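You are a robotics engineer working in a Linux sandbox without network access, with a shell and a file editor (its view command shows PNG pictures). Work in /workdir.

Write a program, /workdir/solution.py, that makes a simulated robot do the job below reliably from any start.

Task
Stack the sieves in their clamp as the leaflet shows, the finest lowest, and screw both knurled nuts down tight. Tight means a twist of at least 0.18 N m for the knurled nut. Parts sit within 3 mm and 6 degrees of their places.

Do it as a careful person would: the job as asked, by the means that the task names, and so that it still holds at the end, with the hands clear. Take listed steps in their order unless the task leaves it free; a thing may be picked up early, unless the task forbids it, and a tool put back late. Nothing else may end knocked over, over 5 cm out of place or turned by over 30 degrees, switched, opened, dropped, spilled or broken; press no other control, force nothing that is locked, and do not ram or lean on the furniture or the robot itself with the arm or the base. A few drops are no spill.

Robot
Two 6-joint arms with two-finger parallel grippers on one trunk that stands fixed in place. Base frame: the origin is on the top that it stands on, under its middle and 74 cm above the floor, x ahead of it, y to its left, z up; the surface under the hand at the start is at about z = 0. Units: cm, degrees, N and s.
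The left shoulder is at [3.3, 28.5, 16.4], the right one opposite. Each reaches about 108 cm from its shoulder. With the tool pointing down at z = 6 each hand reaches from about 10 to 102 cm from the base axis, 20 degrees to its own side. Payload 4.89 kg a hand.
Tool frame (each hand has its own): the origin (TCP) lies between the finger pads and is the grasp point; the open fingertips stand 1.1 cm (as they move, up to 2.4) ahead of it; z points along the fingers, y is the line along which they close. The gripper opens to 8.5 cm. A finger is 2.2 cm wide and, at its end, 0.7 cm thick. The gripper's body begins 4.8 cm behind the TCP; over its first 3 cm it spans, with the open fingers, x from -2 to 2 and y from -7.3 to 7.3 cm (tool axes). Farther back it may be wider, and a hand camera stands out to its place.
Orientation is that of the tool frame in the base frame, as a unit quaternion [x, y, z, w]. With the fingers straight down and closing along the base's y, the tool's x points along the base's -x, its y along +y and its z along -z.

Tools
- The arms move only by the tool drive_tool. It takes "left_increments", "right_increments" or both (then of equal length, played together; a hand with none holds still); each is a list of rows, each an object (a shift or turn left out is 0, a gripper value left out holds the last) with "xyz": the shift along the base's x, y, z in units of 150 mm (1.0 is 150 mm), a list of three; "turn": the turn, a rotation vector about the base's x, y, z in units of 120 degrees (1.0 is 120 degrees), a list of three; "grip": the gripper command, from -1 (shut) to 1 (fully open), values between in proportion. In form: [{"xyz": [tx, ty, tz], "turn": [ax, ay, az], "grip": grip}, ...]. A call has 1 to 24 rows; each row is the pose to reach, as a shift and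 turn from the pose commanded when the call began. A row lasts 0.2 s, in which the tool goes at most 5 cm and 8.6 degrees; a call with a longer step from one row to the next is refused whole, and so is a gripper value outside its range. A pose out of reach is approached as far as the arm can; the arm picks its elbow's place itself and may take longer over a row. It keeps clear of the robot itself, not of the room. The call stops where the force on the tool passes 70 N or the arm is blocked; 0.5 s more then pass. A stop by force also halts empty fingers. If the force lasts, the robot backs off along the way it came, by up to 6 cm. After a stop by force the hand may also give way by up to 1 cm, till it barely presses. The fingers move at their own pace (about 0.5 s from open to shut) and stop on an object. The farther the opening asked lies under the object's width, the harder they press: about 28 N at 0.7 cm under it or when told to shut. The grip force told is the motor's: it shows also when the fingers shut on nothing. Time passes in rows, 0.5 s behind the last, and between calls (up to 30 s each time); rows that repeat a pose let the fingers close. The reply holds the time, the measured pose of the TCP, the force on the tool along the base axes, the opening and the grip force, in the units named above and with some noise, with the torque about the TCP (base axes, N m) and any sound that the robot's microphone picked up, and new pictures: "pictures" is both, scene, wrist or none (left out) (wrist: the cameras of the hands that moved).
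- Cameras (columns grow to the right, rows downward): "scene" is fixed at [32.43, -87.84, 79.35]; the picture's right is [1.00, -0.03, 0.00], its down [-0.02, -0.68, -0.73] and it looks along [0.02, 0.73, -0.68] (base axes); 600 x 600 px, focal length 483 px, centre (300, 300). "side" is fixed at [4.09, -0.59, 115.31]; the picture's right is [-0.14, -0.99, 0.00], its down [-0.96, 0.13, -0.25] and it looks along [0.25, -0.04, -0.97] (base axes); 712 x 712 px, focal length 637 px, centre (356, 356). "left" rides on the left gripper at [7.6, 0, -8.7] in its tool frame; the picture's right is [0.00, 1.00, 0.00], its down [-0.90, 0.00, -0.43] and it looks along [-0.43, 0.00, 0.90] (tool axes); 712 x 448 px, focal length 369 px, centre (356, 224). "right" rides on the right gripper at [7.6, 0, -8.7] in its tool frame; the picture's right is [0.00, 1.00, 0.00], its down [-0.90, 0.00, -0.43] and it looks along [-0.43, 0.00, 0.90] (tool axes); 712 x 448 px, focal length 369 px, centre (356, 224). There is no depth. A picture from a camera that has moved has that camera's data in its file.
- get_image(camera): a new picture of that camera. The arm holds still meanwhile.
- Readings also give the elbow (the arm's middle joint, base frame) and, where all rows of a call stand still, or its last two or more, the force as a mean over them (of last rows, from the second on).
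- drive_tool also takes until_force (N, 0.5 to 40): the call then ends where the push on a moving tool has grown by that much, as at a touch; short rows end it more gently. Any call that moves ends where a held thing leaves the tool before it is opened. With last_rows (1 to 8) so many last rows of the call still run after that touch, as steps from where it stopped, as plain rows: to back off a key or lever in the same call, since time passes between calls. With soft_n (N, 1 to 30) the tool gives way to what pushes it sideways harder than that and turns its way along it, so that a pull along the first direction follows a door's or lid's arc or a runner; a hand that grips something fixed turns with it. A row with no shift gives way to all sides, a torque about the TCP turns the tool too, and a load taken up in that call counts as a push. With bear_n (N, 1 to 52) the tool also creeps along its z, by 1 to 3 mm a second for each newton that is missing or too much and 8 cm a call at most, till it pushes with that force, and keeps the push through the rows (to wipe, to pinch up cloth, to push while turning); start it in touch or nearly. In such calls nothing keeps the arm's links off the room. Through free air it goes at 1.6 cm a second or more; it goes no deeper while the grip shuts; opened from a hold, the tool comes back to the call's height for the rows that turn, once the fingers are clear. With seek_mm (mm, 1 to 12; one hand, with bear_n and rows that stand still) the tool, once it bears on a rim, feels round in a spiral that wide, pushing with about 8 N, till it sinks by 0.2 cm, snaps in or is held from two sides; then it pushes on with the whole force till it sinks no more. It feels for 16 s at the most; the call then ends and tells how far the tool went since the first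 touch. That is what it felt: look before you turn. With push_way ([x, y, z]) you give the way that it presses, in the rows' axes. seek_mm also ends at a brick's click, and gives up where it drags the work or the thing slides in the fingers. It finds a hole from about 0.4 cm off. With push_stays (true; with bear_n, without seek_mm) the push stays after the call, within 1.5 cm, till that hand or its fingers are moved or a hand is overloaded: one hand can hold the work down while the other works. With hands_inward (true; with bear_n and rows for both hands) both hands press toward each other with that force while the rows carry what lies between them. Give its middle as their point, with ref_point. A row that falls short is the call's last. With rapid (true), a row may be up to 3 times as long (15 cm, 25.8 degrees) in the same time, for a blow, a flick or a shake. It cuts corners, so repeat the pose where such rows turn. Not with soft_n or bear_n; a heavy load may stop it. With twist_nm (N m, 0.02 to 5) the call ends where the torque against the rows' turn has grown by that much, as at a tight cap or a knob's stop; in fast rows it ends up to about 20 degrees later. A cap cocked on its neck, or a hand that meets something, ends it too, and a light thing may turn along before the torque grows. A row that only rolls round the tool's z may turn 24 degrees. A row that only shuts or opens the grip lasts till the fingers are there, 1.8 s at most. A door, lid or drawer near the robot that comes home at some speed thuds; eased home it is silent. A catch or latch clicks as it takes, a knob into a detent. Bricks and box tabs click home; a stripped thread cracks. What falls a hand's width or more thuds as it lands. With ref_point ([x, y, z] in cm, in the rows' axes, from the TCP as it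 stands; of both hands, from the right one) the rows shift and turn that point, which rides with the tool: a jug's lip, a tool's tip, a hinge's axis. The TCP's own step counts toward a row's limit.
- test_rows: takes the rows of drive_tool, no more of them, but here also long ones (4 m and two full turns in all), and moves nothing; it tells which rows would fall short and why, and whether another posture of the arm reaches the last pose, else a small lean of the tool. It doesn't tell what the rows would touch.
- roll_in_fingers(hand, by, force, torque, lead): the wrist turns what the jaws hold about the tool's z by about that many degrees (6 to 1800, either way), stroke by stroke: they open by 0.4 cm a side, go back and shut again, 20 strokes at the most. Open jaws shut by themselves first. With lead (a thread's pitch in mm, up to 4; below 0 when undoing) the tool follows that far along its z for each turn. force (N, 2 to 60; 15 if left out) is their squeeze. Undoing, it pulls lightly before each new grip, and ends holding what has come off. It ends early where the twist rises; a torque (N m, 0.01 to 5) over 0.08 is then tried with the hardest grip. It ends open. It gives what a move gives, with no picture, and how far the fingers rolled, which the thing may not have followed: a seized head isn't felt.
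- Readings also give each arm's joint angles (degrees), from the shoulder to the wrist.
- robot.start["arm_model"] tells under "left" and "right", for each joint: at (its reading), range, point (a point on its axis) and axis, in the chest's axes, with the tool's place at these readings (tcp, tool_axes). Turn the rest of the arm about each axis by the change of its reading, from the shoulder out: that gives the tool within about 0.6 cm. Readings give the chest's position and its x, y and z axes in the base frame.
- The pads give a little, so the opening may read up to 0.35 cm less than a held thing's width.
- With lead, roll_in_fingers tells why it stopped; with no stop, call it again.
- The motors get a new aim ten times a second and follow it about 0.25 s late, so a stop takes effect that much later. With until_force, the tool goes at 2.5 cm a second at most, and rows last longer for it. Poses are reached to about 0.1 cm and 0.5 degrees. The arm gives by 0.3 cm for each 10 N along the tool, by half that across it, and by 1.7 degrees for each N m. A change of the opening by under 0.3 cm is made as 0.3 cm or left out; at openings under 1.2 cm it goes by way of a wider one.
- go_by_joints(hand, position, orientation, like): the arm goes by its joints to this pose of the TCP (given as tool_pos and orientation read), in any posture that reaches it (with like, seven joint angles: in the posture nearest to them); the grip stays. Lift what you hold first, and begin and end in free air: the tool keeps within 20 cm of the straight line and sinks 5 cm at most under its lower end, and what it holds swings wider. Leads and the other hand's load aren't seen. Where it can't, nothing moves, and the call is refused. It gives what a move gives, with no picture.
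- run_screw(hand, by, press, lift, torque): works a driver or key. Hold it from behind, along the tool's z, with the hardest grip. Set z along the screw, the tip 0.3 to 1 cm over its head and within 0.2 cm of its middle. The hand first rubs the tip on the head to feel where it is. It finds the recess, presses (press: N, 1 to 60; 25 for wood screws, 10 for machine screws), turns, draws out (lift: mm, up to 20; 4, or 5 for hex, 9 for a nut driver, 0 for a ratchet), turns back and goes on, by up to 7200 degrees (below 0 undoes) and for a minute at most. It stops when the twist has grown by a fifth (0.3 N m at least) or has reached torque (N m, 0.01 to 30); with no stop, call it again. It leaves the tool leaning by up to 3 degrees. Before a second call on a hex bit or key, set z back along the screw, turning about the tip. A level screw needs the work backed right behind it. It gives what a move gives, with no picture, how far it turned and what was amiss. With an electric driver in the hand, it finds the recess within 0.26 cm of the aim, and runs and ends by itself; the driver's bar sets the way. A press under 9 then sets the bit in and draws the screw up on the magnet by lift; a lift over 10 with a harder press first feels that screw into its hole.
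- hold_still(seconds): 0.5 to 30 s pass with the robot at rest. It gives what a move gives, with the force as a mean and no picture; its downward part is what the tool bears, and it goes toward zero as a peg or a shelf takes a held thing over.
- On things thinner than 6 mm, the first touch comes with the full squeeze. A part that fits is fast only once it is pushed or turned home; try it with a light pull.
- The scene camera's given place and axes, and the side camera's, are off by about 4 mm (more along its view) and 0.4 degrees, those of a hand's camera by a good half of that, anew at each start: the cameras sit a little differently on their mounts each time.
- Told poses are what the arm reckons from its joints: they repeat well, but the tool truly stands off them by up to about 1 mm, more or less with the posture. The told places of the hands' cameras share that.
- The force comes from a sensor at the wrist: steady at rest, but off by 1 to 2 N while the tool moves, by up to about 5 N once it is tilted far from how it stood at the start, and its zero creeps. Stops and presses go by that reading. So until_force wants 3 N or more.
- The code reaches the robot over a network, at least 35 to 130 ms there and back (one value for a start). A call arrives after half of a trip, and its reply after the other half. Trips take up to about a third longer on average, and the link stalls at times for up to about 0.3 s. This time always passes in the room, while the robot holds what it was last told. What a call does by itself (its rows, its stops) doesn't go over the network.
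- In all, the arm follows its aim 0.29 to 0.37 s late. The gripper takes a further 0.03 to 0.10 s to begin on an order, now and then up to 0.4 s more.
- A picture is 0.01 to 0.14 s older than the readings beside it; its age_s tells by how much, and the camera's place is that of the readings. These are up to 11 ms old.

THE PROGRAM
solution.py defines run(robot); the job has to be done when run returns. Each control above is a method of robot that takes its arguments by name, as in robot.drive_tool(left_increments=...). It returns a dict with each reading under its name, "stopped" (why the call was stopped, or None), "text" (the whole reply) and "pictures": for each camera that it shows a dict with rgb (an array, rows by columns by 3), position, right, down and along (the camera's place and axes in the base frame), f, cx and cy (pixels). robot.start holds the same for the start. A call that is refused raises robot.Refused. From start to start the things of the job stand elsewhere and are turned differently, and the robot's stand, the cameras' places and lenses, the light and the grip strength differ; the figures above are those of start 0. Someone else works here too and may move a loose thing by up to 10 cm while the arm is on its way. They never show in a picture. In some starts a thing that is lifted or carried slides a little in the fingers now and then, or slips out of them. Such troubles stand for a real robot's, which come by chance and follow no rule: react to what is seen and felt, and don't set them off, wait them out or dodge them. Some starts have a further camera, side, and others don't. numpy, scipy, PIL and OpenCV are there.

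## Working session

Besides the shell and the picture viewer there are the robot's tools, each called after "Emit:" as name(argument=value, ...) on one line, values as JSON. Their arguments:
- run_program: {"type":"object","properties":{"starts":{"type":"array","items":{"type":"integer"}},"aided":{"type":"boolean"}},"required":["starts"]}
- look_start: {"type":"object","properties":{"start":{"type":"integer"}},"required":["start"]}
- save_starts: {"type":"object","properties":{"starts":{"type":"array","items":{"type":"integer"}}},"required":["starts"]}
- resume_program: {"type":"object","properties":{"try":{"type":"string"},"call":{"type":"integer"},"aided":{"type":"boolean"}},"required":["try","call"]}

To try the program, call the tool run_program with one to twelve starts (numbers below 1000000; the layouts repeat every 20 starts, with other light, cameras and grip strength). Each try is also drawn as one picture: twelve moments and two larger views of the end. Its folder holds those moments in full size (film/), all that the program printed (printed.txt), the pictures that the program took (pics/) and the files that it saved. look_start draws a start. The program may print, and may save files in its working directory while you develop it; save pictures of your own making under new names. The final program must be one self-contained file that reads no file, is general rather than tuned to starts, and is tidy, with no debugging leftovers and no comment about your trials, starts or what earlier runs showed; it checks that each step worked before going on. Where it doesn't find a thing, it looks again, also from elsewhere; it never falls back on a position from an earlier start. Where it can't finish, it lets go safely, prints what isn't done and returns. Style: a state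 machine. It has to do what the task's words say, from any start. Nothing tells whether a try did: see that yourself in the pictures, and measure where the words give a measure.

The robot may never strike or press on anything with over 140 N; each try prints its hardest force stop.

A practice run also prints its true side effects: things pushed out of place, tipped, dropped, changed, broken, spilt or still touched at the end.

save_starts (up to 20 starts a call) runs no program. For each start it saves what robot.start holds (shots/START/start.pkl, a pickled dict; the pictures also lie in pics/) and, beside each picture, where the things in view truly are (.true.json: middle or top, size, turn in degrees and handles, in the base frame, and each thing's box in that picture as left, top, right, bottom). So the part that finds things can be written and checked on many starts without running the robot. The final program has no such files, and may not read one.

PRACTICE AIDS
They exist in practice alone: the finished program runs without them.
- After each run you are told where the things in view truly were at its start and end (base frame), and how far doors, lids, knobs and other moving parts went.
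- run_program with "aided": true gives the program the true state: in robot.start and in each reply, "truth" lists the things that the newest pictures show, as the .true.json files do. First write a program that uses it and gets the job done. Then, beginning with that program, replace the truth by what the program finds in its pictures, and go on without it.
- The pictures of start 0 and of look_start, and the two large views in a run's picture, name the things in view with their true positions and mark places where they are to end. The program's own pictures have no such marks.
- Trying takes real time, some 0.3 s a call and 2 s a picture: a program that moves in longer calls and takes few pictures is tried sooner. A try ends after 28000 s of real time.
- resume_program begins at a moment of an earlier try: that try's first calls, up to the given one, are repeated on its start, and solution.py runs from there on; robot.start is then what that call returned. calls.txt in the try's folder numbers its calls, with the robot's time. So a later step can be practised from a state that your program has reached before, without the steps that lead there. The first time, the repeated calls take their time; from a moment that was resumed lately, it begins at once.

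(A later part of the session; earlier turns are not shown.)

```bash
cd /workdir && cat src/h_job.py
```

```text
# ---------------------------------------------------------------- the job

MOST_STATES, MOST_SURVEYS = 120, 4  # for one step
MOST_BUMPS = 3
OVERVIEW = (("right", 38, -40), ("left", 38, 26), ("left", 40, 4), ("right", 40, -18))
FURTHER_VIEWS = (("right", 30, -18), ("right", 32, -56), ("right", 47, -36), ("left", 30, 14), ("left", 34, 48), ("left", 47, 20))
CLEAR = 30.4  # the hand's height when it is free of the clamp


class Job:
    """A state machine: each state is a method that returns the next one."""

    def __init__(self, robot):
        self.link = Link(robot)
        self.arms = {side: Arm(self.link, side) for side in MIRROR}
        self.arms["left"].other, self.arms["right"].other = self.arms["right"], self.arms["left"]
        self.scene = Scene()
        self.planner = Planner(self.scene)
        self.move = None
        self.states = self.surveys = self.bumps = 0

    def run(self):
        state = self.wake
        while state:
            self.states += 1
            try:
                if self.states == MOST_STATES:
                    raise Stuck("one step takes too many tries")
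                if self.bumps == MOST_BUMPS:
                    self.bumps = 0
                    raise Stuck("something unseen is in the arms' way")
                state = state()
            except Setback as why:
                print(f"setback: {why}")
                self.bumps += isinstance(why, Bump)
                state = self.recover
            except Stuck as why:
                print(f"stopped: {why}; not done: {', '.join(self.scene.to_do()) or 'parking the arms'}")
                state = self.give_up

    # moving about

    def free_way(self, arm, goal, opening=None, onward=()):
        way = arm.route(goal, self.scene.for_travel(arm), arm.tool() if opening is None else hand_balls(opening))
        return way if way and arm.reaches([*way, *onward], opening) else None

    def travel(self, arm, goal, opening=None, look=False, onward=()):
        """Go to a pose, provided that the hand can also go onward from it."""
        way, aims = self.free_way(arm, goal, opening, onward), [(arm, p) for p in (goal, *onward)]
        if way is None:
            self.planner.ruled_out.append(aims[-1])
            raise Setback(f"the {arm.side} arm has no free way")
        try:
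            return arm.follow(way, opening, look)
        except Bump:
            self.planner.blocked += aims
            raise

    def park(self, arm):
        goal = self.planner.parked(arm)
        if norm(arm.pose()[:3] - goal[:3]) > 2:
            self.travel(arm, goal, None if arm.load else OPEN)

    def overview(self, side, x, y):
        """A view straight down from high up; the fingers in it show how the camera sits."""
        arm = self.arms[side]
        if norm(arm.other.pose()[:2] - (x, y)) < 32:
            self.park(arm.other)
        view = self.travel(arm, pose((x, y, 37), 0, -25), OPEN, look=True)
        if arm.camera.matched < 0.75:
            fitted = fitted_camera(self.link.readings["pictures"][side], view.table_colour())
            arm.camera = max(fitted, arm.camera, key=lambda camera: camera.matched)
        return arm.view(self.link.readings)

    def close_views(self, spot):
        """Two views of a spot from well apart, or as many as can be had."""
        views = []
        for arm, lookout in self.planner.lookouts(self.arms.values(), spot):
            if len(views) < 2 and all(norm(view.eye - eyes(lookout)) > 9 for view in views):
                self.park(arm.other)
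                if self.free_way(arm, lookout, OPEN):
                    views.append(self.travel(arm, lookout, OPEN, look=True))
        return views

    # states: finding the parts

    def wake(self):
        for arm in self.arms.values():
            arm.rise(37, opening=OPEN)
        return self.survey

    def survey(self):
        """Look the table over, from further places too while something is missing."""
        scene = self.scene
        self.surveys += 1
        if self.surveys > MOST_SURVEYS:
            raise Stuck(f"no {scene.to_do()[0] if scene.clamp else 'clamp'} stands in view and within reach")
        self.planner.ruled_out.clear()
        kinds = list(dict.fromkeys(scene.to_do())) + ["clamp"] * (not scene.placed)
        views = [self.overview(*place) for place in OVERVIEW]
        scene.leaflet = leaflet_prisms(views)
        sighted = []
        while views:
            sighted += things_in(views.pop(), kinds, *BENCH)
        scene.take_stock(sighted)
        kinds += ["fallen"] * (scene.clamp is None or scene.fallen)
        for place in FURTHER_VIEWS:
            if scene.clamp is None or scene.missing():
                sighted += things_in(self.overview(*place), kinds, *BENCH)
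                scene.take_stock(sighted)
        if scene.clamp and not scene.fallen and scene.to_do()[0] not in [part.kind for part in scene.loose]:
            return partial(self.seek, Part(scene.to_do()[0], scene.clamp.origin))
        return self.approach

    def search(self):
        """Look round the place where the part was, from higher up."""
        arm, part = self.move.arm, self.move.part
        for height in (17, 30):
            if part in self.scene.update(arm.rise(height, look=True), part.origin, 16):
                return self.approach
        self.scene.mirages.append(part.origin)
        return self.survey

    def seek(self, part):
        """Find a round part that may have fallen, whichever way up it lies."""
        scene, tried = self.scene, []
        scene.loose = [other for other in scene.loose if other is not part]
        places = sorted(OVERVIEW + FURTHER_VIEWS, key=lambda place: norm(part.origin[:2] - place[1:]))
        for place in places if part.shape.walls else ():
            for spot in scene.strays(self.overview(*place), part.kind)[:2]:
                if all(norm(spot - other) > 2 for other in tried):
                    tried.append(spot)
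                    fit = posture(self.close_views(spot), part.kind, spot)
                    if fit is not None:
                        part.lay(fit)
                        scene.loose.append(part)
                        return self.approach
        return self.approach

    def approach(self):
        """Choose the arm and the grasp for the next step."""
        if not self.scene.to_do():
            return self.finish
        if self.scene.fallen and not self.scene.in_the_way():
            return self.raise_clamp
        move = self.scene.clamp and self.planner.next_move(self.arms.values())
        if move is None:
            return self.survey
        self.move = move
        return self.hover

    def hover(self):
        """Hover over the part till a fresh look agrees with the plan."""
        move = self.move
        self.park(move.arm.other)
        view = self.travel(move.arm, raised(move.pick, HOVER), move.part.shape.opening, True, [move.pick])
        if move.part not in self.scene.update(view, move.part.origin, 12):
            return partial(self.seek, move.part) if move.part.tumbled else self.search
        fresh = self.planner.next_move([move.arm])
        if fresh is None:
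            return self.approach
        self.move, change = fresh, near_heading(fresh.pick, move.pick) - move.pick
        if norm(change[:3]) > 0.6 or norm(change[3:]) > 11:
            return self.hover
        return self.grasp_tumbled if fresh.part.tumbled else self.grasp

    # states: taking a part

    def grasp(self):
        arm, part, pick = self.move.arm, self.move.part, self.move.pick
        shape, outline = part.shape, OUTLINES[part.kind]
        touched = arm.feel([raised(pick, HOVER - 0.5), pick], 0.5, 5.0)
        fit = fit_on_table(arm.look(), outline, part.origin, pick[3], 0.45)
        if touched or fit.found < 0.45 or norm(fit.origin - part.origin) > 0.35:
            arm.rise(pick[2] + HOVER)
            return self.approach
        pick = pick + [*(fit.origin - part.origin), 0, 0]
        part.origin = fit.origin
        arm.follow([pick])
        view = arm.grip(shape.width - 1.0, look=True)
        fit = refine(view, outline, part.origin, level_axes(pick[3]), (0.2, 0.2, 0, 0, 0, 0), (3, 2, 1.5))
        hold = arm.load = Hold(part, (fit.origin - view.tcp) @ view.tool, view.tool.T @ fit.axes,
                               None if part.angle is None else part.angle - pick[3], fit.found)
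        if not arm.holds():
            raise Setback(f"the fingers missed the {part.kind}")
        self.scene.loose.remove(part)
        self.move.taken = True
        hold.read_label(view, 180)
        arm.rise(pick[2] + HOVER)
        unread = part.kind in SIEVES and hold.angle is None and part.set_aside < 2
        return self.set_aside if self.move.place is None or unread else self.carry

    def grasp_tumbled(self):
        """Take a part as the close views showed it, to stand it up; one that lies upside down takes two goes."""
        arm, part, pick = self.move.arm, self.move.part, self.move.pick
        arm.feel([raised(pick, HOVER - 0.5), pick], 0.5, 5.0)
        self.scene.loose.remove(part)
        self.move.taken, arm.load = True, hold_from(part, arm.pose())
        arm.grip(part.shape.width - 1.0)
        if not arm.holds():
            raise Setback(f"the fingers missed the {part.kind}")
        arm.rise(pick[2] + HOVER)
        return self.set_aside

    def check_hold(self, view):
        arm = self.move.arm
        if not arm.holds():
            raise Setback(f"the {self.move.part.kind} slipped out of the fingers")
        if not arm.load.part.tumbled:
            arm.load.measure(view)

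    def set_aside(self):
        """Stand the held part on a free spot, from where it can be taken squarely."""
        arm, part = self.move.arm, self.move.part
        hold, (spot, heading) = arm.load, self.planner.spot(arm)
        goal = hold.table_pose(spot, heading)
        self.check_hold(self.travel(arm, raised(goal, HOVER), look=True, onward=[goal]))
        goal = hold.table_pose(spot, heading)
        arm.feel([raised(goal, HOVER), raised(goal, -0.4)], 0.22)
        arm.let_go()
        self.move.taken = False
        part.origin, part.angle, part.blank = spot, None if hold.angle is None else hold.angle + heading, []
        part.set_aside += 1
        self.scene.loose.append(part)
        arm.rise(goal[2] + HOVER)
        return partial(self.seek, part) if part.tumbled or part.set_aside > 1 else self.approach

    # states: fitting a part

    def over_seat(self, z):
        move = self.move
        return move.arm.load.hand_pose(self.scene.seat(move.part.kind, move.place, z), move.heading)

    def settle_heading(self):
        """A sieve's label is to face the front, and the bar to lie along the clamp."""
        move, hold = self.move, self.move.arm.load
        if move.part.kind in SIEVES and hold.angle is not None:
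            move.heading = self.scene.front() - hold.angle
        elif move.part.kind == "bar":
            move.heading += wrap(self.scene.clamp.angle - move.heading, 180)

    def carry(self):
        """Bring the part over the clamp and measure both; the bar waits to one side, to leave the studs in view."""
        move, arm, kind = self.move, self.move.arm, self.move.part.kind
        self.settle_heading()
        goal = self.over_seat(ENTRY)
        goal[:3] += 4.0 * unit(goal[3] + 90) * (kind == "bar")
        view = self.travel(arm, goal, look=True, onward=[self.over_seat(SEATS[kind])])
        self.check_hold(view)
        if self.scene.refit_clamp(view, arm.load) > 0.7:
            return self.carry
        self.settle_heading()
        cost = self.planner.clamp_cost(arm, arm.load, move.place, [move.heading])
        if not np.isfinite(cost[0]) or abs(arm.load.tilt) > (2.5 if kind == "nut" else 12):
            return self.set_aside
        return self.stack if kind in STACK else self.fit_bar if kind == "bar" else self.fit_on_stud

    def underside(self):
        """The height of the highest point of the held part's underside, from a fresh look."""
        arm, kind = self.move.arm, self.move.part.kind
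        self.check_hold(arm.look())
        origin, axes = arm.load.frame(*arm.frame())
        return origin[2] + abs(axes[2, 0]) * (SPAN if kind == "bar" else SHAPES[kind].radius)

    def sink(self, aim, end, stride, force=4.0):
        """Lower the part by feel, to a height at the most; an aim is a place and a heading."""
        self.move.arm.feel([self.move.arm.load.hand_pose(at_height(aim[0], end), aim[1])], stride, force)
        return self.underside()

    def probe(self, aim, start, end, stride):
        """Lift the part to a height, move it over an aim and lower it there."""
        arm = self.move.arm
        over = arm.load.hand_pose(at_height(aim[0], start), aim[1])
        arm.follow([raised(arm.pose(), max(over[2] - arm.pose()[2], 0)), over])
        return self.sink(aim, end, stride)

    def find_way_in(self, aims, end, inside, stride):
        """Try aim after aim over a stud till the part sinks under a height."""
        for aim in aims:
            if self.probe(aim, STUD_TOP + 0.6, end, stride) < inside:
                return aim
        raise Setback(f"the {self.move.part.kind} does not go over the stud")

    def stack(self):
        """Go down between the posts and seat the part in the rim under it; under a light push its chamfer centres it."""
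        move, arm, seat = self.move, self.move.arm, SEATS[self.move.part.kind]
        view = arm.follow([self.over_seat(ENTRY), self.over_seat(seat + 2.0)], look=True)
        self.check_hold(view)
        centre = self.scene.rim(view, arm.load)
        for shift in grid(0.3, 0.3):
            gap = self.probe((centre + shift, move.heading), seat + 1.3, seat - 0.7, 0.15) - seat
            for _ in range(2):
                if 0.25 < gap < 1.0:
                    arm.bear(5.5)
                    gap = self.underside() - seat
            if gap < -0.5 or abs(arm.load.tilt) > 12:
                break
            if gap <= 0.25:
                return self.release
        raise Setback(f"the {move.part.kind} does not find its seat")

    def stud_tip(self, x, offsets):
        """Measure a stud's tip with the held part at these offsets from it, ahead and aside; further ahead if need be."""
        arm, heading, scene = self.move.arm, self.move.heading, self.scene
        for further in (0, 1.5, 3.0):
            tips = []
            for ahead, aside in offsets:
                over = scene.seat("bar", x, STUD_TOP) + level_axes(heading) @ [ahead + further, aside, 4.0]
                way = self.free_way(arm, arm.load.hand_pose(over, heading))
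                if way:
                    view = arm.follow(way, look=True)
                    self.check_hold(view)
                    if further:
                        scene.refit_clamp(view, arm.load)
                    tips += scene.stud_tip(view, x, arm.load)
            if tips:
                return np.mean(tips, 0)
        raise Setback("the tip of the stud does not show")

    def fit_bar(self):
        """Pass both holes over the studs; the aims shift each end sideways, and the bar lengthwise."""
        heading = self.move.heading
        behind = -SPAN * np.sign(dot(self.scene.clamp.axes[:, 0], unit(heading)))
        front, back = (self.stud_tip(x, ((5.5, 3.7), (5.5, -3.7))) for x in (-behind, behind))
        heading = self.move.heading = bearing(front - back)
        shifts = sorted(itertools.product((0, 0.1, -0.1), repeat=3), key=norm)
        aims = [((front + back) / 2 + level_axes(heading) @ [along, (a + b) / 2, 0], heading + np.degrees((a - b) / (2 * SPAN)))
                for along, a, b in shifts]
        self.move.arm.follow([self.over_seat(ENTRY)])
        return self.slide_down(self.find_way_in(aims, STUD_TOP - 0.55, STUD_TOP - 0.35, 0.06))

    def fit_on_stud(self):
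        """Pass a washer over its stud, or set a nut on the start of the thread."""
        move = self.move
        tip = self.stud_tip(move.place, ((0, 0),))
        aims = [(tip + shift, move.heading) for shift in grid(0.2, 0.1)]
        if move.part.kind == "nut":
            self.find_way_in(aims, NUT_START - 0.4, NUT_START + 0.1, 0.08)
            return self.screw
        return self.slide_down(self.find_way_in(aims, STUD_TOP - 0.7, STUD_TOP - 0.45, 0.08))

    def slide_down(self, aim):
        seat = SEATS[self.move.part.kind]
        for force in (4.0, 5.5, 7.0):
            if self.sink(aim, seat - 0.5, 0.18, force) < seat + 0.3:
                return self.release
        self.move.arm.let_go()
        return self.inspect

    def screw(self):
        """Run the nut down, watching that it sinks, till the twist rises to what is asked."""
        arm, twists = self.move.arm, list(TWISTS)
        nut, _ = arm.load.frame(*arm.frame())
        arm.load = None
        while twists:
            stop = self.link.call("roll_in_fingers", hand=arm.side, by=1800, lead=THREAD, torque=twists[0])["stopped"] or ""
            if "nothing" in stop:
                arm.grip(SHAPES["nut"].opening)
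                break
            before, nut = nut, fit_height(arm.look(), nut_outline, nut, np.eye(3)).origin
            seated = nut[2] < SEATS["nut"] + 0.25
            if seated and "twist" in stop:
                self.move.fitted = True
                return self.inspect
            if nut[2] > before[2] - 0.1:
                twists = twists[1:] * int(seated)
        raise Setback("the nut does not come down tight")

    def release(self):
        self.move.arm.let_go()
        self.move.fitted = True
        return self.inspect

    def inspect(self):
        """See, with the hand just above it, whether the part sits in its place."""
        move, scene, kind = self.move, self.scene, self.move.part.kind
        seat = scene.seat(kind, move.place)
        hand = pick_poses(Part(kind, seat), move.arm.pose()[3:4], 0)[0]
        fit = scene.part_at_seat(move.arm.rise(hand[2] + 3.5, look=True), kind, move.place)
        if fit is not None and not (scene.is_home(fit, kind, move.place) and (move.fitted or kind != "nut")):
            move.part.origin, move.fitted = fit.origin, False
            return self.regrasp
        move.taken, placed = False, fit is not None or move.fitted
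        if placed:
            scene.placed.append((kind, move.place))
            self.states = self.surveys = 0
        move.arm.rise(CLEAR)
        return self.approach if placed else partial(self.seek, move.part)

    # states: putting things right

    def recover(self):
        """Back out of whatever went wrong and take the step up again."""
        move, clamp = self.move, self.scene.clamp
        if move is None:
            return self.wake
        arm, kind = move.arm, move.part.kind
        if arm.load and not arm.holds():
            arm.let_go()
        here = arm.pose()
        arm.rise(CLEAR if norm((here[:3] - clamp.origin)[:2]) < SPAN + 2 else 9)
        if arm.load:
            return self.set_aside
        if move.taken and move.place is not None and norm((here[:3] - self.scene.seat(kind, move.place))[:2]) < 5:
            return self.revisit
        if move.taken:
            move.taken, move.part.origin = False, here[:3]
            return partial(self.seek, move.part)
        return self.approach

    def raise_clamp(self):
        """Stand a fallen clamp up again, once a close look agrees with the plan."""
        scene, self.move = self.scene, None
        arm, swing = self.planner.swing(self.arms.values())
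        self.park(arm.other)
        view = self.travel(arm, raised(swing[0], HOVER), POST_OPENING, True, swing[::5])
        scene.update(view, scene.clamp.origin, 16)
        if scene.refit_clamp(view) > 0.3 or scene.in_the_way():
            return self.approach
        touched = arm.feel([swing[0]], 0.4)
        arm.grip(0.4)
        if not touched and abs(arm.reading("grip_width") - 2 * POST) < 0.3:
            arm.feel(swing[1:], 0.8, 25.0)
        arm.grip(POST_OPENING)
        arm.follow([backed(arm.pose())])
        scene.clamp, scene.fallen = None, False
        return self.wake

    def revisit(self):
        """Bring the empty hand back over the place where the part left it."""
        move, kind = self.move, self.move.part.kind
        hand = pick_poses(Part(kind, self.scene.seat(kind, move.place)), np.array([move.heading]), 0)[0]
        self.travel(move.arm, raised(hand, CLEAR - hand[2]), SHAPES[kind].opening)
        move.arm.feel([raised(hand, 3.5)], 0.5, 5.0)
        return self.inspect

    def regrasp(self):
        """Take up a part that lies amiss; a nut that resists a light pull is on the thread and is screwed on."""
        move, arm, part = self.move, self.move.arm, self.move.part
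        pick = pick_poses(part, np.array([move.heading]), 0)[0]
        arm.follow([raised(arm.pose(), max(pick[2] + 2.5 - arm.pose()[2], 0)), raised(pick, 2.5)])
        arm.feel([pick], 0.25)
        view = arm.grip(part.shape.width - 1.0, look=True)
        part.angle = pick[3] if part.kind == "bar" else None
        arm.load = hold_from(part, arm.pose())
        arm.load.offset[1], arm.load.found = 0.0, 1.0
        self.check_hold(view)
        if arm.feel([raised(arm.pose(), 1.0)], 0.1, 5.0) and part.kind == "nut":
            return self.screw
        arm.rise(CLEAR)
        return self.set_aside

    # states: the end

    def finish(self):
        for arm in self.arms.values():
            self.park(arm)
        print("done: the sieves are stacked and both nuts are tight")

    def give_up(self):
        """Put down what is held and take the hands out of the way, as far as that works."""
        steps = [self.set_aside] * bool(self.move and self.move.arm.holds())
        for step in steps + [partial(self.park, arm) for arm in self.arms.values()]:
            with suppress(Setback):
                step()


def run(robot):
    Job(robot).run()
```

```bash
cd /workdir && cat src/f_scene.py; grep -n -i "purple" runs/026_start196/trace.txt | head -40
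```

```text
# ---------------------------------------------------------------- what is known of the table

SEATS = {**{kind: FLOOR + PITCH * i for i, kind in enumerate(STACK)},  # heights of the undersides
         "bar": SHOULDER, "washer": SHOULDER + 1.4, "nut": SHOULDER + 2.4}
NUT_START = 23.6  # where a nut meets the thread
CLOSE = 32.0  # from nearer than this a label can be read
TILTS = (0, 15, -15, 25, -25, 35, -35, 45, -45, -55, -65)  # of a hand at the table; its camera limits the forward ones
COMPASS = np.arange(0.0, 360, 5)


def part_balls(kind, origin, axes):
    radius = SHAPES[kind].radius
    spots = np.linspace(-7.3, 7.3, 9)[:, None] * unit(0.0) if kind == "bar" else max(radius - 1.3, 0) * unit(np.arange(0.0, 360, 45))
    size = min(radius, 1.35)
    return np.column_stack([origin + (spots + size * UP) @ axes.T, np.full(len(spots), size)])


@dataclass(eq=False)
class Part:
    kind: str
    origin: np.ndarray  # the middle of its underside
    angle: float = None  # the bearing of a sieve's label or of the bar's length
    merit: float = 0.0
    blank: list = field(default_factory=list)  # the sides from which a sieve showed no label
    set_aside: int = 0
    tumbled: bool = False  # it does not stand upright on the table
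    up: np.ndarray = field(default_factory=UP.copy)  # its axis

    @property
    def shape(self):
        return LID_BY_RIM if self.kind == "lid" and self.tumbled else SHAPES[self.kind]

    def lay(self, fit):
        """Take on the posture of a fit; what is nearly level counts as level, and a washer has no wrong side."""
        shape, up = SHAPES[self.kind], fit.axes[:, 2]
        foot = at_height(fit.origin + up * shape.height / 2, fit.origin[2] - depth_below(shape, up))
        up = up * np.sign(up[2]) if self.kind == "washer" else up
        self.up = UP * np.sign(up[2]) if norm(up[:2]) < 0.18 else up
        foot[2] *= foot[2] > 0.5
        self.origin, self.tumbled = resting(shape, foot, self.up), self.up[2] < 1 or foot[2] > 0
        self.angle, self.blank = None, []

    def pitch(self, heading):
        """How far it leans towards a heading."""
        return np.degrees(np.arctan2(dot(self.up, unit(heading)), self.up[2]))

    def axes(self, heading):
        """Its axes with x towards a heading along which it leans."""
        return leaned(level_axes(heading), 0, self.pitch(heading))

    def lies_in(self, view):
        """Whether a view shows a tumbled part as it is thought to lie."""
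        outline = partial(tumbled_outline, self.shape.walls)
        return refine(view, outline, self.origin, self.axes(bearing(self.up)), (0.1, 0.1, 0.1, 2, 2, 0)).found > 0.4

    def headings(self):
        """Those with which the fingers close squarely on it."""
        if self.kind != "bar" and abs(self.up[2]) == 1:
            return COMPASS
        return (self.angle if self.kind == "bar" else bearing(self.up)) + np.array([0.0, 180])

    def prism(self):
        shape = self.shape
        if self.kind == "bar":
            return prism(self.origin, shape.height, half=(BAR_HALF, shape.radius), angle=self.angle)
        radius = np.hypot(shape.radius, norm(self.up[:2]) * shape.height / 2)
        return prism(self.origin + self.up * shape.height / 2, self.origin[2] + depth_below(shape, -self.up), radius)

    def balls(self):
        return part_balls(self.kind, self.origin, self.axes(self.headings()[0]))[None]

    def likely_angle(self):
        """The known angle; for a label not yet seen, the unseen side that is most towards the robot."""
        if self.angle is not None:
            return self.angle
        sides = 180 + np.array([0.0, 40, -40, 80, -80, 120, -120, 180])
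        return next((a for a in sides if all(abs(wrap(a - seen)) > 60 for seen in self.blank)), sides[0])

    def covers(self, point):
        return prism_gap(np.array([[*at_height(point, 0.3), 0]]), [self.prism()]) < 0.6


@dataclass
class Hold:
    """How a part sits in the fingers: its origin and axes in the tool frame, its angle from its own x."""
    part: Part
    offset: np.ndarray
    axes: np.ndarray
    angle: float = None
    found: float = 0.0

    @property
    def tilt(self):
        return np.degrees(np.arctan2(self.axes[2, 0], -self.axes[2, 2]))

    def frame(self, tcp, tool):
        return tcp + tool @ self.offset, tool @ self.axes

    def measure(self, view):
        """Fit the part again: it has stayed, slid down, turned between the pads, or shifted as well."""
        origin, axes = self.frame(view.tcp, view.tool)
        lever = self.part.shape.waist * UP
        outline, pivot = posed(OUTLINES[self.part.kind], -lever), origin + axes @ lever
        fit = refine(view, outline, pivot, axes, (0.03, 0.03, 0, 0, 0, 0), (2, 1.5))
        rivals = [fit_height(view, outline, pivot, axes)]
        if self.part.kind not in ("lid", "washer", "nut"):
            rivals += [refine(view, outline, pivot, leaned(axes, 0, pitch), (0.03, 0.03, 0.03, 0, 2, 0)) for pitch in (-6, -3, 3, 6)]
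        for rival in sorted(rivals, key=lambda rival: rival.found):
            changed = norm(rival.origin - pivot) > 0.15 or norm(rival.axes[:, 0] - axes[:, 0]) > np.radians(1.8)
            if changed and rival.found > fit.found + 0.05:
                fit = rival
        if fit.found < self.found - 0.25:
            shifts = grid(1.2, 0.1) @ axes.T[[0, 2, 1]]
            starts = [best_shift(view, outline, pivot, leaned(axes, 0, pitch), shifts) for pitch in (0, -8, 8, -16, 16)]
            rival = max((refine(view, outline, *start, (0.2, 0.05, 0.5, 0, 3, 0)) for start in starts), key=lambda f: f.found)
            if rival.found > max(fit.found + 0.15, self.found - 0.15):
                fit = rival
        self.offset, self.axes = (fit.origin - fit.axes @ lever - view.tcp) @ view.tool, view.tool.T @ fit.axes
        self.read_label(view, 20)

    def read_label(self, view, doubt):
        """Correct a sieve's angle, by so many degrees at the most."""
        label = label_bearing(view, *self.frame(view.tcp, view.tool)) if self.part.kind in SIEVES else None
        if label is not None and (self.angle is None or abs(wrap(label - self.angle)) <= doubt):
            self.angle = label

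    def hand_pose(self, origin, heading):
        """The pose that has the part standing level at this place."""
        hand = pose(origin, heading, self.tilt)
        hand[:3] -= tool_axes(hand) @ self.offset
        return hand

    def table_pose(self, spot, heading):
        """The pose that has the part on the table, as nearly level as the hand can lean."""
        hand = pose(spot, heading, np.clip(self.tilt, min(TILTS), max(TILTS)))
        hand[:3] = resting(self.part.shape, spot, tool_axes(hand) @ self.axes[:, 2]) - tool_axes(hand) @ self.offset
        return hand

    def balls(self):
        return part_balls(self.part.kind, self.offset, self.axes)

    def corners(self, view):
        """Points round the part, in the base frame."""
        shape = self.part.shape
        plan = (shape.radius + 0.15) * unit(np.arange(0.0, 360, 20))
        plan[:, 0] += np.sign(plan[:, 0]) * (BAR_HALF - 0.5) * (self.part.kind == "bar")
        return view.tcp + (self.offset + np.vstack([plan, plan + shape.height * UP]) @ self.axes.T) @ view.tool.T


def things_in(view, kinds, low, high):
    """The parts of these kinds that a view shows on a patch of the table."""
    plan, robot = Plan(view, low, high), arm_foot("left") + arm_foot("right") + CAMERA_STAND[:1]
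    parts = [Part(kind, fit.origin, fit.angle if kind in ("bar", "clamp", "fallen") else None, merit)
             for kind in kinds for fit, merit in sightings(view, plan, kind)
             if prism_gap(np.array([[*fit.origin, 0]]), robot) > 0.8]
    return sorted(parts, key=lambda part: -part.merit)


def without_rivals(parts):
    """Of parts that claim the same place, the likeliest."""
    kept = []
    for part in sorted(parts, key=lambda part: -part.merit):
        if not any(other.covers(part.origin) or part.covers(other.origin) for other in kept):
            kept.append(part)
    return kept


class Scene:
    def __init__(self):
        self.clamp = None
        self.fallen = False  # the clamp lies on its side, and its place is the one where it will stand
        self.leaflet = [prism((66, 0), 27, half=(14, 45))]
        self.loose = []
        self.placed = []  # pairs of kind and place along the clamp
        self.mirages = []  # where a close look did not bear out a far one

    def to_do(self):
        return STEPS[len(self.placed):]

    def missing(self):
        """The kinds of which fewer are known than are needed."""
        known = [part.kind for part in self.loose]
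        return [kind for kind in dict.fromkeys(self.to_do()) if known.count(kind) < self.to_do().count(kind)]

    def tumbled(self):
        return [part for part in self.loose if part.tumbled]

    def free_places(self, kind):
        places = (SPAN, -SPAN) if kind in ("washer", "nut") else (0.0,)
        return [x for x in places if (kind, x) not in self.placed]

    def seat(self, kind, x, z=None):
        return self.clamp.origin + self.clamp.axes @ [x, 0, SEATS[kind] if z is None else z]

    def front(self):
        """The bearing of the clamp's long side that faces the robot."""
        return 180 + wrap(self.clamp.angle - 90, 180)

    def stack_top(self):
        stacked = [kind for kind, _ in self.placed if kind in STACK]
        return SEATS[stacked[-1]] + SHAPES[stacked[-1]].height if stacked else 0.0

    def barred(self):
        return len(self.placed) > len(STACK)

    # obstacles

    def fixtures(self, arm):
        return WALL + CAMERA_STAND + arm_foot(arm.other.side) + self.leaflet

    def posts(self):
        return [prism(self.seat("bar", x), top, radius) for x in (SPAN, -SPAN)
                for top, radius in ((SHOULDER, POST), (STUD_TOP, STUD))]

    def standing(self):
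        centre, angle = self.clamp.origin, self.clamp.angle
        prisms = [prism(centre, BASE_TOP, half=BASE_HALF, angle=angle), prism(centre, max(self.stack_top(), RING_TOP), RING)]
        return prisms + self.posts() + [prism(centre, STUD_TOP + 0.7, 1.5, (SPAN, 0), angle, SHOULDER)] * self.barred()

    def lying(self):
        origin, axes = self.clamp.origin, self.clamp.axes
        posts = origin + fallen_posts(np.arange(3, STUD_TOP, 1.2)) @ axes.T
        base = prism(origin + axes @ [0, 7.2, 0], 10.2, half=(BASE_HALF[0], 2.2), angle=self.clamp.angle)
        return [base] + [prism(point, point[2] + POST, POST + 0.2) for point in posts]

    def on_table(self, without=None):
        return (self.lying() if self.fallen else self.standing()) + [part.prism() for part in self.loose if part is not without]

    def for_travel(self, arm):
        """Loose parts may have been moved, so all the table counts as taken up to their height."""
        prisms = self.fixtures(arm) + [prism((30, -5), CUP.height, half=(40, 70))] + [part.prism() for part in self.tumbled()]
        if self.fallen:
            prisms += self.lying()
        elif self.clamp is not None:
            prisms += [prism(self.clamp.origin, STUD_TOP + 0.7, 1.5 if self.barred() else POST, (SPAN, 0), self.clamp.angle),
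                       prism(self.clamp.origin, self.stack_top(), CUP.radius)]
        return prisms

    def in_the_way(self):
        """The loose parts where a fallen clamp is to stand."""
        return [part for part in self.loose if self.fallen and prism_gap(part.balls(), self.standing()) < 0.7]

    # learning from views

    def believable(self, part):
        on_leaflet = prism_gap(np.array([[*part.origin, 0]]), self.leaflet[:1]) < 0
        in_stack = self.placed and norm((part.origin - self.clamp.origin)[:2]) < RING
        mirage = part.merit < 0.65 and any(norm(part.origin - spot) < 1.5 for spot in self.mirages)
        return not (on_leaflet or in_stack or mirage or any(other.covers(part.origin) for other in self.tumbled()))

    def take_stock(self, sighted):
        """Rebuild the list of loose parts from what several far views showed."""
        merged = []
        for part in sorted(filter(self.believable, sighted), key=lambda part: -part.merit):
            same = next((p for p in merged if p.kind == part.kind and norm(p.origin - part.origin) < 1.5), None)
            if same is None:
                merged.append(Part(part.kind, part.origin, part.angle, part.merit))
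            else:
                same.merit += part.merit / 2
        clamp = max((p for p in merged if p.kind not in STEPS), key=lambda p: p.merit, default=None)
        if clamp is not None:
            self.fallen = clamp.kind == "fallen"
            self.clamp = Fit(clamp.origin, level_axes(clamp.angle if self.fallen else wrap(clamp.angle + 90, 180) - 90))
        self.loose = self.tumbled()
        for part in without_rivals([p for p in merged if p.kind in STEPS]):
            if part.kind in self.missing():
                self.loose.append(part)

    def update(self, view, centre, reach):
        """Correct the loose parts round a place from a view; returns those that it shows."""
        low, high = np.maximum(centre[:2] - reach, BENCH[0]), np.minimum(centre[:2] + reach, BENCH[1])
        news = without_rivals(filter(self.believable, things_in(view, dict.fromkeys(self.to_do()), low, high)))
        pairs = [(norm(new.origin - old.origin), new, old) for new in news for old in self.loose if new.kind == old.kind and not old.tumbled]
        seen = []
        for gap, new, old in sorted(pairs, key=lambda pair: pair[0]):
            if old not in seen and new in news and (gap < 1.5 or (new.merit > 0.45 and gap < 16)):
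                if gap > 1.0:
                    old.angle, old.blank = None, []
                old.origin, old.angle = new.origin, new.angle if new.kind == "bar" else old.angle
                seen.append(old)
                news.remove(new)
        for new in news:
            if new.merit > 0.5 and new.kind in self.missing():
                self.loose.append(new)
                seen.append(new)
        for part in seen:
            if part.kind in SIEVES and norm(view.eye - part.origin) < CLOSE:
                label = label_bearing(view, part.origin, np.eye(3))
                part.angle = part.angle if label is None else label
                part.blank += [bearing(view.eye - part.origin)] * (label is None)
        return seen + [part for part in self.tumbled() if part.lies_in(view)]

    def strays(self, view, kind):
        """Patches of a kind's colour that nothing known accounts for, on the part of the table that the hands reach."""
        known = [part.prism() for part in self.loose if part.kind == kind or kind not in HUES] + self.leaflet
        known += arm_foot("left") + arm_foot("right") + (self.standing()[:1] if STUFF[kind] == "grey" else self.standing()[1:2])
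        heaps = Plan(view, (8, BENCH[0][1]), BENCH[1] - (0, 3)).heaps(kind, 12)
        return [place for place in heaps if prism_gap(np.array([[*place, 0]]), known) > 0.8]

    def refit_clamp(self, view, load=None):
        """Measure the clamp afresh; returns how far it stood from where it was thought to be."""
        tops = {x: posed(tip_outline, (x, 0, STUD_TOP)) for x in (SPAN, -SPAN) if self.barred()}
        tops |= {x: posed(OUTLINES[kind], (x, 0, SEATS[kind])) for kind, x in self.placed if x}

        def outline(eye):
            if self.fallen:
                return fallen_outline(eye)
            return np.vstack([clamp_outline(eye, self.stack_top(), self.barred()), *(top(eye) for top in tops.values())])

        mask = view.hiding(load.corners(view)) if load else None
        level = level_axes(self.clamp.angle)
        before = self.seat("bar", 0)
        for reach, step, turns in ((0.6, 0.15, (-1.5, 0, 1.5)), (11.0, 0.3, np.arange(-21.0, 22, 3))):
            origin, axes = best_shift(view, outline, at_height(before, 0), level, grid(reach, step), turns, mask)
            fit = refine(view, outline, origin, axes, (0.5, 0.5, 0, 0.2, 0.2, 3), (5, 3, 2, 1.5), mask)
            if fit.found > 0.55 and fit.in_view > 0.15:
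                self.clamp = fit
                return norm(self.seat("bar", 0) - before)
        raise Setback("the clamp does not show where it should")

    def rim(self, view, load):
        """The middle of the rim that the held part is to sit in."""
        below = self.placed[-1][0] if self.placed else None
        outline = ring_outline if below is None else pan_rim_outline if below == "pan" else sieve_rim_outline
        guess = self.seat("pan", 0, SEATS.get(below, 0.0))
        fit = fit_place(view, outline, guess, 0.4, 0.05, (2, 1.5), view.hiding(load.corners(view)))
        return fit.origin if fit.found > 0.5 and fit.in_view > 0.15 else guess

    def stud_tip(self, view, x, load):
        """The middle of a stud's end face, in a list that is empty where the view does not show it."""
        fit = fit_place(view, tip_outline, self.seat("bar", x, STUD_TOP), 0.3, 0.03, (1.5, 1, 1), view.hiding(load.corners(view)))
        return [fit.origin] * int(fit.found > 0.35 and fit.in_view > 0.6)

    def part_at_seat(self, view, kind, x):
        """A part in its place, or else caught somewhere above it; None where the view shows neither."""
        outline, seat, axes = OUTLINES[kind], self.seat(kind, x), level_axes(self.clamp.angle)
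        fit = refine(view, outline, *best_shift(view, outline, seat, axes, grid(0.75, 0.075)), (0.3, 0.3, 0.3, 3, 3, 1))
        if fit.found > 0.5 and self.is_home(fit, kind, x):
            return fit
        perch = SPIGOT if kind in STACK else STUD_TOP - SEATS[kind]
        leans = [(0, 0), (0, 6), (0, -6)] + [(10, 0), (-10, 0), (0, 12), (0, -12)] * (kind != "bar")
        fits = [refine(view, outline, *best_shift(view, outline, seat + share * perch * UP, leaned(axes, *lean), grid(1.8, 0.15)),
                       (0.3, 0.3, 0.5, 4, 4, 2)) for share in (0.3, 0.7, 1.0) for lean in leans]
        return max((f for f in fits if f.found > 0.6 and f.origin[2] > seat[2] - 0.45), key=lambda f: f.found, default=None)

    def is_home(self, fit, kind, x):
        miss = fit.origin - self.seat(kind, x)
        return norm(miss[:2]) < 0.8 and abs(miss[2]) < 0.35 and fit.lean < 5


5:[12 16s]    take_stock missing [] pan:2.08 washer:1.94 washer:1.90 red:1.81 orange:1.67 nut:1.62 blue:1.60 lid:1.59 green:1.57 yellow:1.44 purple:1.42 teal:1.29 nut:1.26 bar:1.17
20:[29 55s] APPROACH purple 
21:[29 55s] HOVER purple 
22:[31 59s] HOVER purple 
23:[33 62s] GRASP purple right pick [ 35.49 -35.54   2.99   5.     0.  ] place 0.0 59.37897050024709 part [ 35.49 -35.54   0.  ] 140.0
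24:[38 70s] CARRY purple 
27:[40 74s] STACK purple 
31:[44 83s]    underside purple 0.04 at [26.39 -9.93  6.92 59.23 -0.71] stop True
32:[44 83s] RELEASE purple 
33:[45 84s] INSPECT purple 
34:[46 85s]    part_at_seat purple [0.15 0.03 0.07] lean0.2 f0.93
```

```bash
cd /workdir && cat src/a_head.py src/e_arm.py
```

```text
"""Stack the sieves in their clamp, fit bar and washers, and screw both nuts down tight.

Units are cm, degrees and N in the robot's base frame. A hand pose is
[x, y, z, heading, tilt]: the fingers always close along a level line, the heading
is the way the hand camera faces, and a positive tilt leans the fingertips that way.
"""
import itertools
from contextlib import suppress
from dataclasses import dataclass, field, replace
from functools import cached_property, partial

import cv2
import numpy as np
from scipy.spatial.transform import Rotation

# ---------------------------------------------------------------- the kit

SIEVES = ("purple", "blue", "teal", "green", "yellow", "orange", "red")  # finest first
STACK = ("pan",) + SIEVES + ("lid",)
STEPS = STACK + ("bar", "washer", "washer", "nut", "nut")


@dataclass(frozen=True)
class Shape:
    radius: float  # what it takes up on the table
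    height: float
    width: float  # between the pads
    waist: float  # height over its underside of the middle of what the pads bear on
    pinch: float  # and of the fingertips
    opening: float  # of the fingers as they come and go
    walls: tuple = ()  # of a round part: cylinders as radius, from and to; a hollow runs downward


BORE, SPIGOT, LID_TOP, KNOB = 2.5, 0.65, 1.07, 1.18
BAR_HALF, HOLE, COLLAR = 8.5, 0.45, 0.6
CUP = Shape(2.79, 2.6, 5.6, 1.8, 1.0, 7.0, ((2.45, 0, SPIGOT), (2.79, SPIGOT, 2.6), (BORE, 2.6, 0.71)))
SHAPES = {
    **{name: CUP for name in ("pan",) + SIEVES},
    "lid": Shape(2.73, 2.4, 2.4, 1.85, 1.3, 4.2, ((2.45, 0, SPIGOT), (2.79, SPIGOT, LID_TOP), (KNOB, LID_TOP, 2.4))),
    "bar": Shape(1.3, 1.4, 2.6, 0.85, 0.3, 4.4),
    "washer": Shape(1.09, 1.0, 2.2, 0.62, 0.25, 3.8, ((1.09, 0, 1.0), (HOLE, 1.0, 0))),
    "nut": Shape(1.45, 1.6, 2.9, 0.98, 0.35, 4.5, ((0.9, 0, COLLAR), (1.45, COLLAR, 1.6), (HOLE, 1.6, 0))),
}
LID_BY_RIM = replace(SHAPES["lid"], width=CUP.width, waist=0.86, opening=CUP.opening)
BASE_HALF, BASE_TOP, RING, RING_TOP, FLOOR = (9.47, 4.98), 1.8, 3.06, 2.6, 1.9
SPAN, POST, SHOULDER, STUD, STUD_TOP = 7.0, 0.74, 20.4, 0.375, 23.8
LYING = 101.8  # the lean of a fallen clamp, which rests on an edge of its base and the tips of its studs
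PITCH = 2.0  # of the stack
THREAD = 1.25  # mm a turn
TWISTS = (0.28, 0.25, 0.22)  # N m; the task asks for 0.18, and a weak grip may not pass the first on

UP = np.array([0.0, 0.0, 1.0])


class Setback(Exception):
    """A step did not work out; it may be tried again."""


class Bump(Setback):
    """An arm ran into something."""


class Stuck(Exception):
    """The job cannot go on."""


def wrap(angle, period=360.0):
    return (angle + period / 2) % period - period / 2


def unit(angle):
    """Level unit vector(s) at a bearing."""
    a = np.radians(angle)
    return np.stack([np.cos(a), np.sin(a), np.zeros_like(a)], -1)


def bearing(v):
    return np.degrees(np.arctan2(v[..., 1], v[..., 0]))


def norm(v):
    return np.linalg.norm(v, axis=-1)


def dot(a, b):
    return (a * b).sum(-1)


def at_height(point, z):
    return np.array([point[0], point[1], z], float)


# ---------------------------------------------------------------- moving one arm

ROWS = 22
TRAVEL_MARGIN = 1.5
TRAVEL_HEIGHTS = (14.0, 30.0, 36.0)
HUBS = ((42.0, -26.0), (38.0, -45.0), (44.0, -8.0))  # of the right arm


class Link:
    """The robot and its latest readings."""

    def __init__(self, robot):
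        self.robot, self.readings = robot, robot.start

    def call(self, name, **arguments):
        try:
            reply = getattr(self.robot, name)(**arguments)
        except self.robot.Refused as why:
            raise Setback(f"{name} was refused: {why}") from None
        if "time_s" in reply:
            self.readings = reply
        return reply


class Arm:
    def __init__(self, link, side):
        self.link, self.side = link, side
        self.other = None
        self.load = None
        self.camera = NOMINAL

    def reading(self, name):
        return self.link.readings[f"{self.side}_{name}"]

    def frame(self):
        return np.array(self.reading("tool_pos")), Rotation.from_quat(self.reading("orientation")).as_matrix()

    def pose(self):
        point, axes = self.frame()
        heading = bearing(axes[:, 1]) - 90
        return pose(point, heading, np.degrees(np.arctan2(dot(axes[:, 2], unit(heading)), -axes[2, 2])))

    def tool(self):
        """The hand and its load as balls."""
        balls = hand_balls(np.clip(self.reading("grip_width"), 0, OPEN))
        return balls if self.load is None else np.vstack([balls, self.load.balls()])

    def body(self, at=None):
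        """The whole arm as balls in the base frame."""
        at = (self.pose() if at is None else at)[None]
        _, inner, outer = arm_chain(self.side, at)
        tool = self.tool()
        balls = np.concatenate([inner, outer, carried(tool[tool[:, 3] > 0.8], at)], 1)[0]
        return balls[np.isfinite(balls).all(1)]

    def rows(self, poses, opening=None):
        point, axes = self.frame()
        grip = {} if opening is None else {"grip": grip_value(opening)}
        turns = Rotation.from_matrix(tool_axes(poses) @ axes.T).as_rotvec(degrees=True)
        for before, turn in zip(turns, turns[1:]):
            if norm(turn - before) > 180:
                turn *= 1 - 360 / norm(turn)
        return {f"{self.side}_increments": [{"xyz": ((p[:3] - point) / 15).tolist(), "turn": (turn / 120).tolist(), **grip}
                                            for p, turn in zip(poses, turns)]}

    def reaches(self, way, opening=None):
        """Whether the robot itself expects to get through these waypoints."""
        poses = sampled(unwound([self.pose(), *way]), 30, 60)
        return "fall short" not in self.link.call("test_rows", **self.rows(poses, opening))["text"]

    def play(self, poses, opening=None, pictures="none", **options):
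        """Drive through the poses, a row each, until a call is stopped."""
        chunks = np.array_split(poses, -(-len(poses) // ROWS))
        for chunk in chunks:
            reply = self.link.call("drive_tool", **self.rows(chunk, opening), **options,
                                   pictures=pictures if chunk is chunks[-1] else "none")
            if reply["stopped"]:
                break
        return reply

    def follow(self, way, opening=None, look=False):
        """Go through free air along the waypoints; with look, return the view from the last one."""
        for waypoints in (way, way[-1:]):
            way = unwound([self.pose(), *waypoints])
            poses = [p for a, b in zip(way, way[1:]) for p in (*sampled([a, b]), b)]
            reply = self.play(np.array(poses + poses[-1:] * look), opening, "wrist" if look else "none")
            if reply["stopped"]:
                trouble = Setback if "held thing" in reply["stopped"] else Bump
                raise trouble(f"the {self.side} arm was {reply['stopped']}")
            miss = near_heading(self.pose(), way[-1]) - way[-1]
            if norm(miss[:3]) < 0.5 and norm(miss[3:]) < 2.5:
                return self.view(reply) if look else None
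        raise Setback(f"the {self.side} hand fell short of its pose")

    def rise(self, z, **options):
        """Go straight up to a height; a leaning hand goes only as high as the arm can take it."""
        here = self.pose()
        poses = sampled([here, raised(here, max(z - here[2], 0))], 2.0)
        if abs(here[4]) > 5:
            free = clearance(self.side, raised(poses, 1.0), self.tool(), WALL, self.other.body(), 0) > -2
            poses = [here, *poses[np.cumprod(free) > 0]]
        return self.follow(poses[-1:], **options)

    def feel(self, way, stride, force=4.0):
        """Creep along the waypoints till the hand touches something; returns whether it did."""
        return bool(self.play(sampled(unwound([self.pose(), *way]), stride, 3.0), until_force=force)["stopped"])

    def bear(self, force):
        """Press down for a while, giving way to all sides."""
        self.link.call("drive_tool", **{f"{self.side}_increments": [{"xyz": [0, 0, 0]}] * ROWS}, bear_n=force, soft_n=1.0)

    def stay(self, look, **row):
        reply = self.link.call("drive_tool", **{f"{self.side}_increments": [row] * 2}, pictures="wrist" if look else "none")
        return self.view(reply) if look else None

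    def look(self):
        return self.stay(True, xyz=[0, 0, 0])

    def grip(self, opening, look=False):
        return self.stay(look, grip=grip_value(opening))

    def let_go(self):
        self.grip(self.load.part.shape.opening)
        self.load = None

    def holds(self):
        return self.load is not None and abs(self.reading("grip_width") - self.load.part.shape.width + 0.08) < 0.4

    def view(self, reply):
        return View(reply["pictures"][self.side], self.camera, *self.frame(), self.reading("grip_width"))

    def route(self, goal, prisms, tool):
        """The shortest free way to a pose out of a few plain ones, or None."""
        start, other = self.pose(), self.other.body()
        ways = []
        for turn in (0, -360, 360):
            end = near_heading(goal, start) + [0, 0, 0, turn, 0]
            if abs(end[3] - start[3]) > 350:
                continue
            ways.append([start, end])
            for height in (max(start[2], end[2]), *TRAVEL_HEIGHTS):
                up, over = (raised(p, max(height - p[2], 0)) for p in (start, end))
                hubs = [[pose((x, y * MIRROR[self.side], max(up[2], over[2])), start[3] + share * (end[3] - start[3]))]
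                        for (x, y), share in itertools.product(HUBS, (0.5, 0, 1))]
                outward = [[up]] + [[start, pose(up[:3], up[3])]] * int(abs(start[4]) > 5)
                inward = [[over, end]] + [[pose(over[:3], over[3]), end]] * int(abs(end[4]) > 5)
                ways += [a + b + c for a, b, c in itertools.product(outward, [[]] + hubs, inward)]
        for way in sorted(ways, key=lambda way: len(sampled([start] + way))):
            poses = sampled(way)
            near_end = np.minimum(*(norm(poses[:, :2] - p[:2]) for p in (start, goal))) < 3
            rising = clearance(self.side, sampled([start, way[0]]), tool, FAR_AWAY, other, 0) > -2
            if rising.all() and (clearance(self.side, poses, tool, prisms, other, np.where(near_end, 0.1, TRAVEL_MARGIN)) > -0.1).all():
                legs = [(a, b) for a, b in zip([start] + way, way) if norm(b - a) > 1e-6]
                return [p for a, b in legs for p in [(a + b) / 2] * int(abs(b[3] - a[3]) > 170) + [b]] or [way[-1]]
        return None


def grip_value(opening):
    return float(np.clip(2 * opening / OPEN - 1, -1, 1))


def near_heading(p, other):
    """The same pose, its heading within half a turn of the other's."""
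    return pose(p[:3], other[3] + wrap(p[3] - other[3]), p[4])


def unwound(way):
    """The waypoints, each reached from the one before by the shorter turn."""
    return list(itertools.accumulate(way, lambda before, p: near_heading(p, before)))
```

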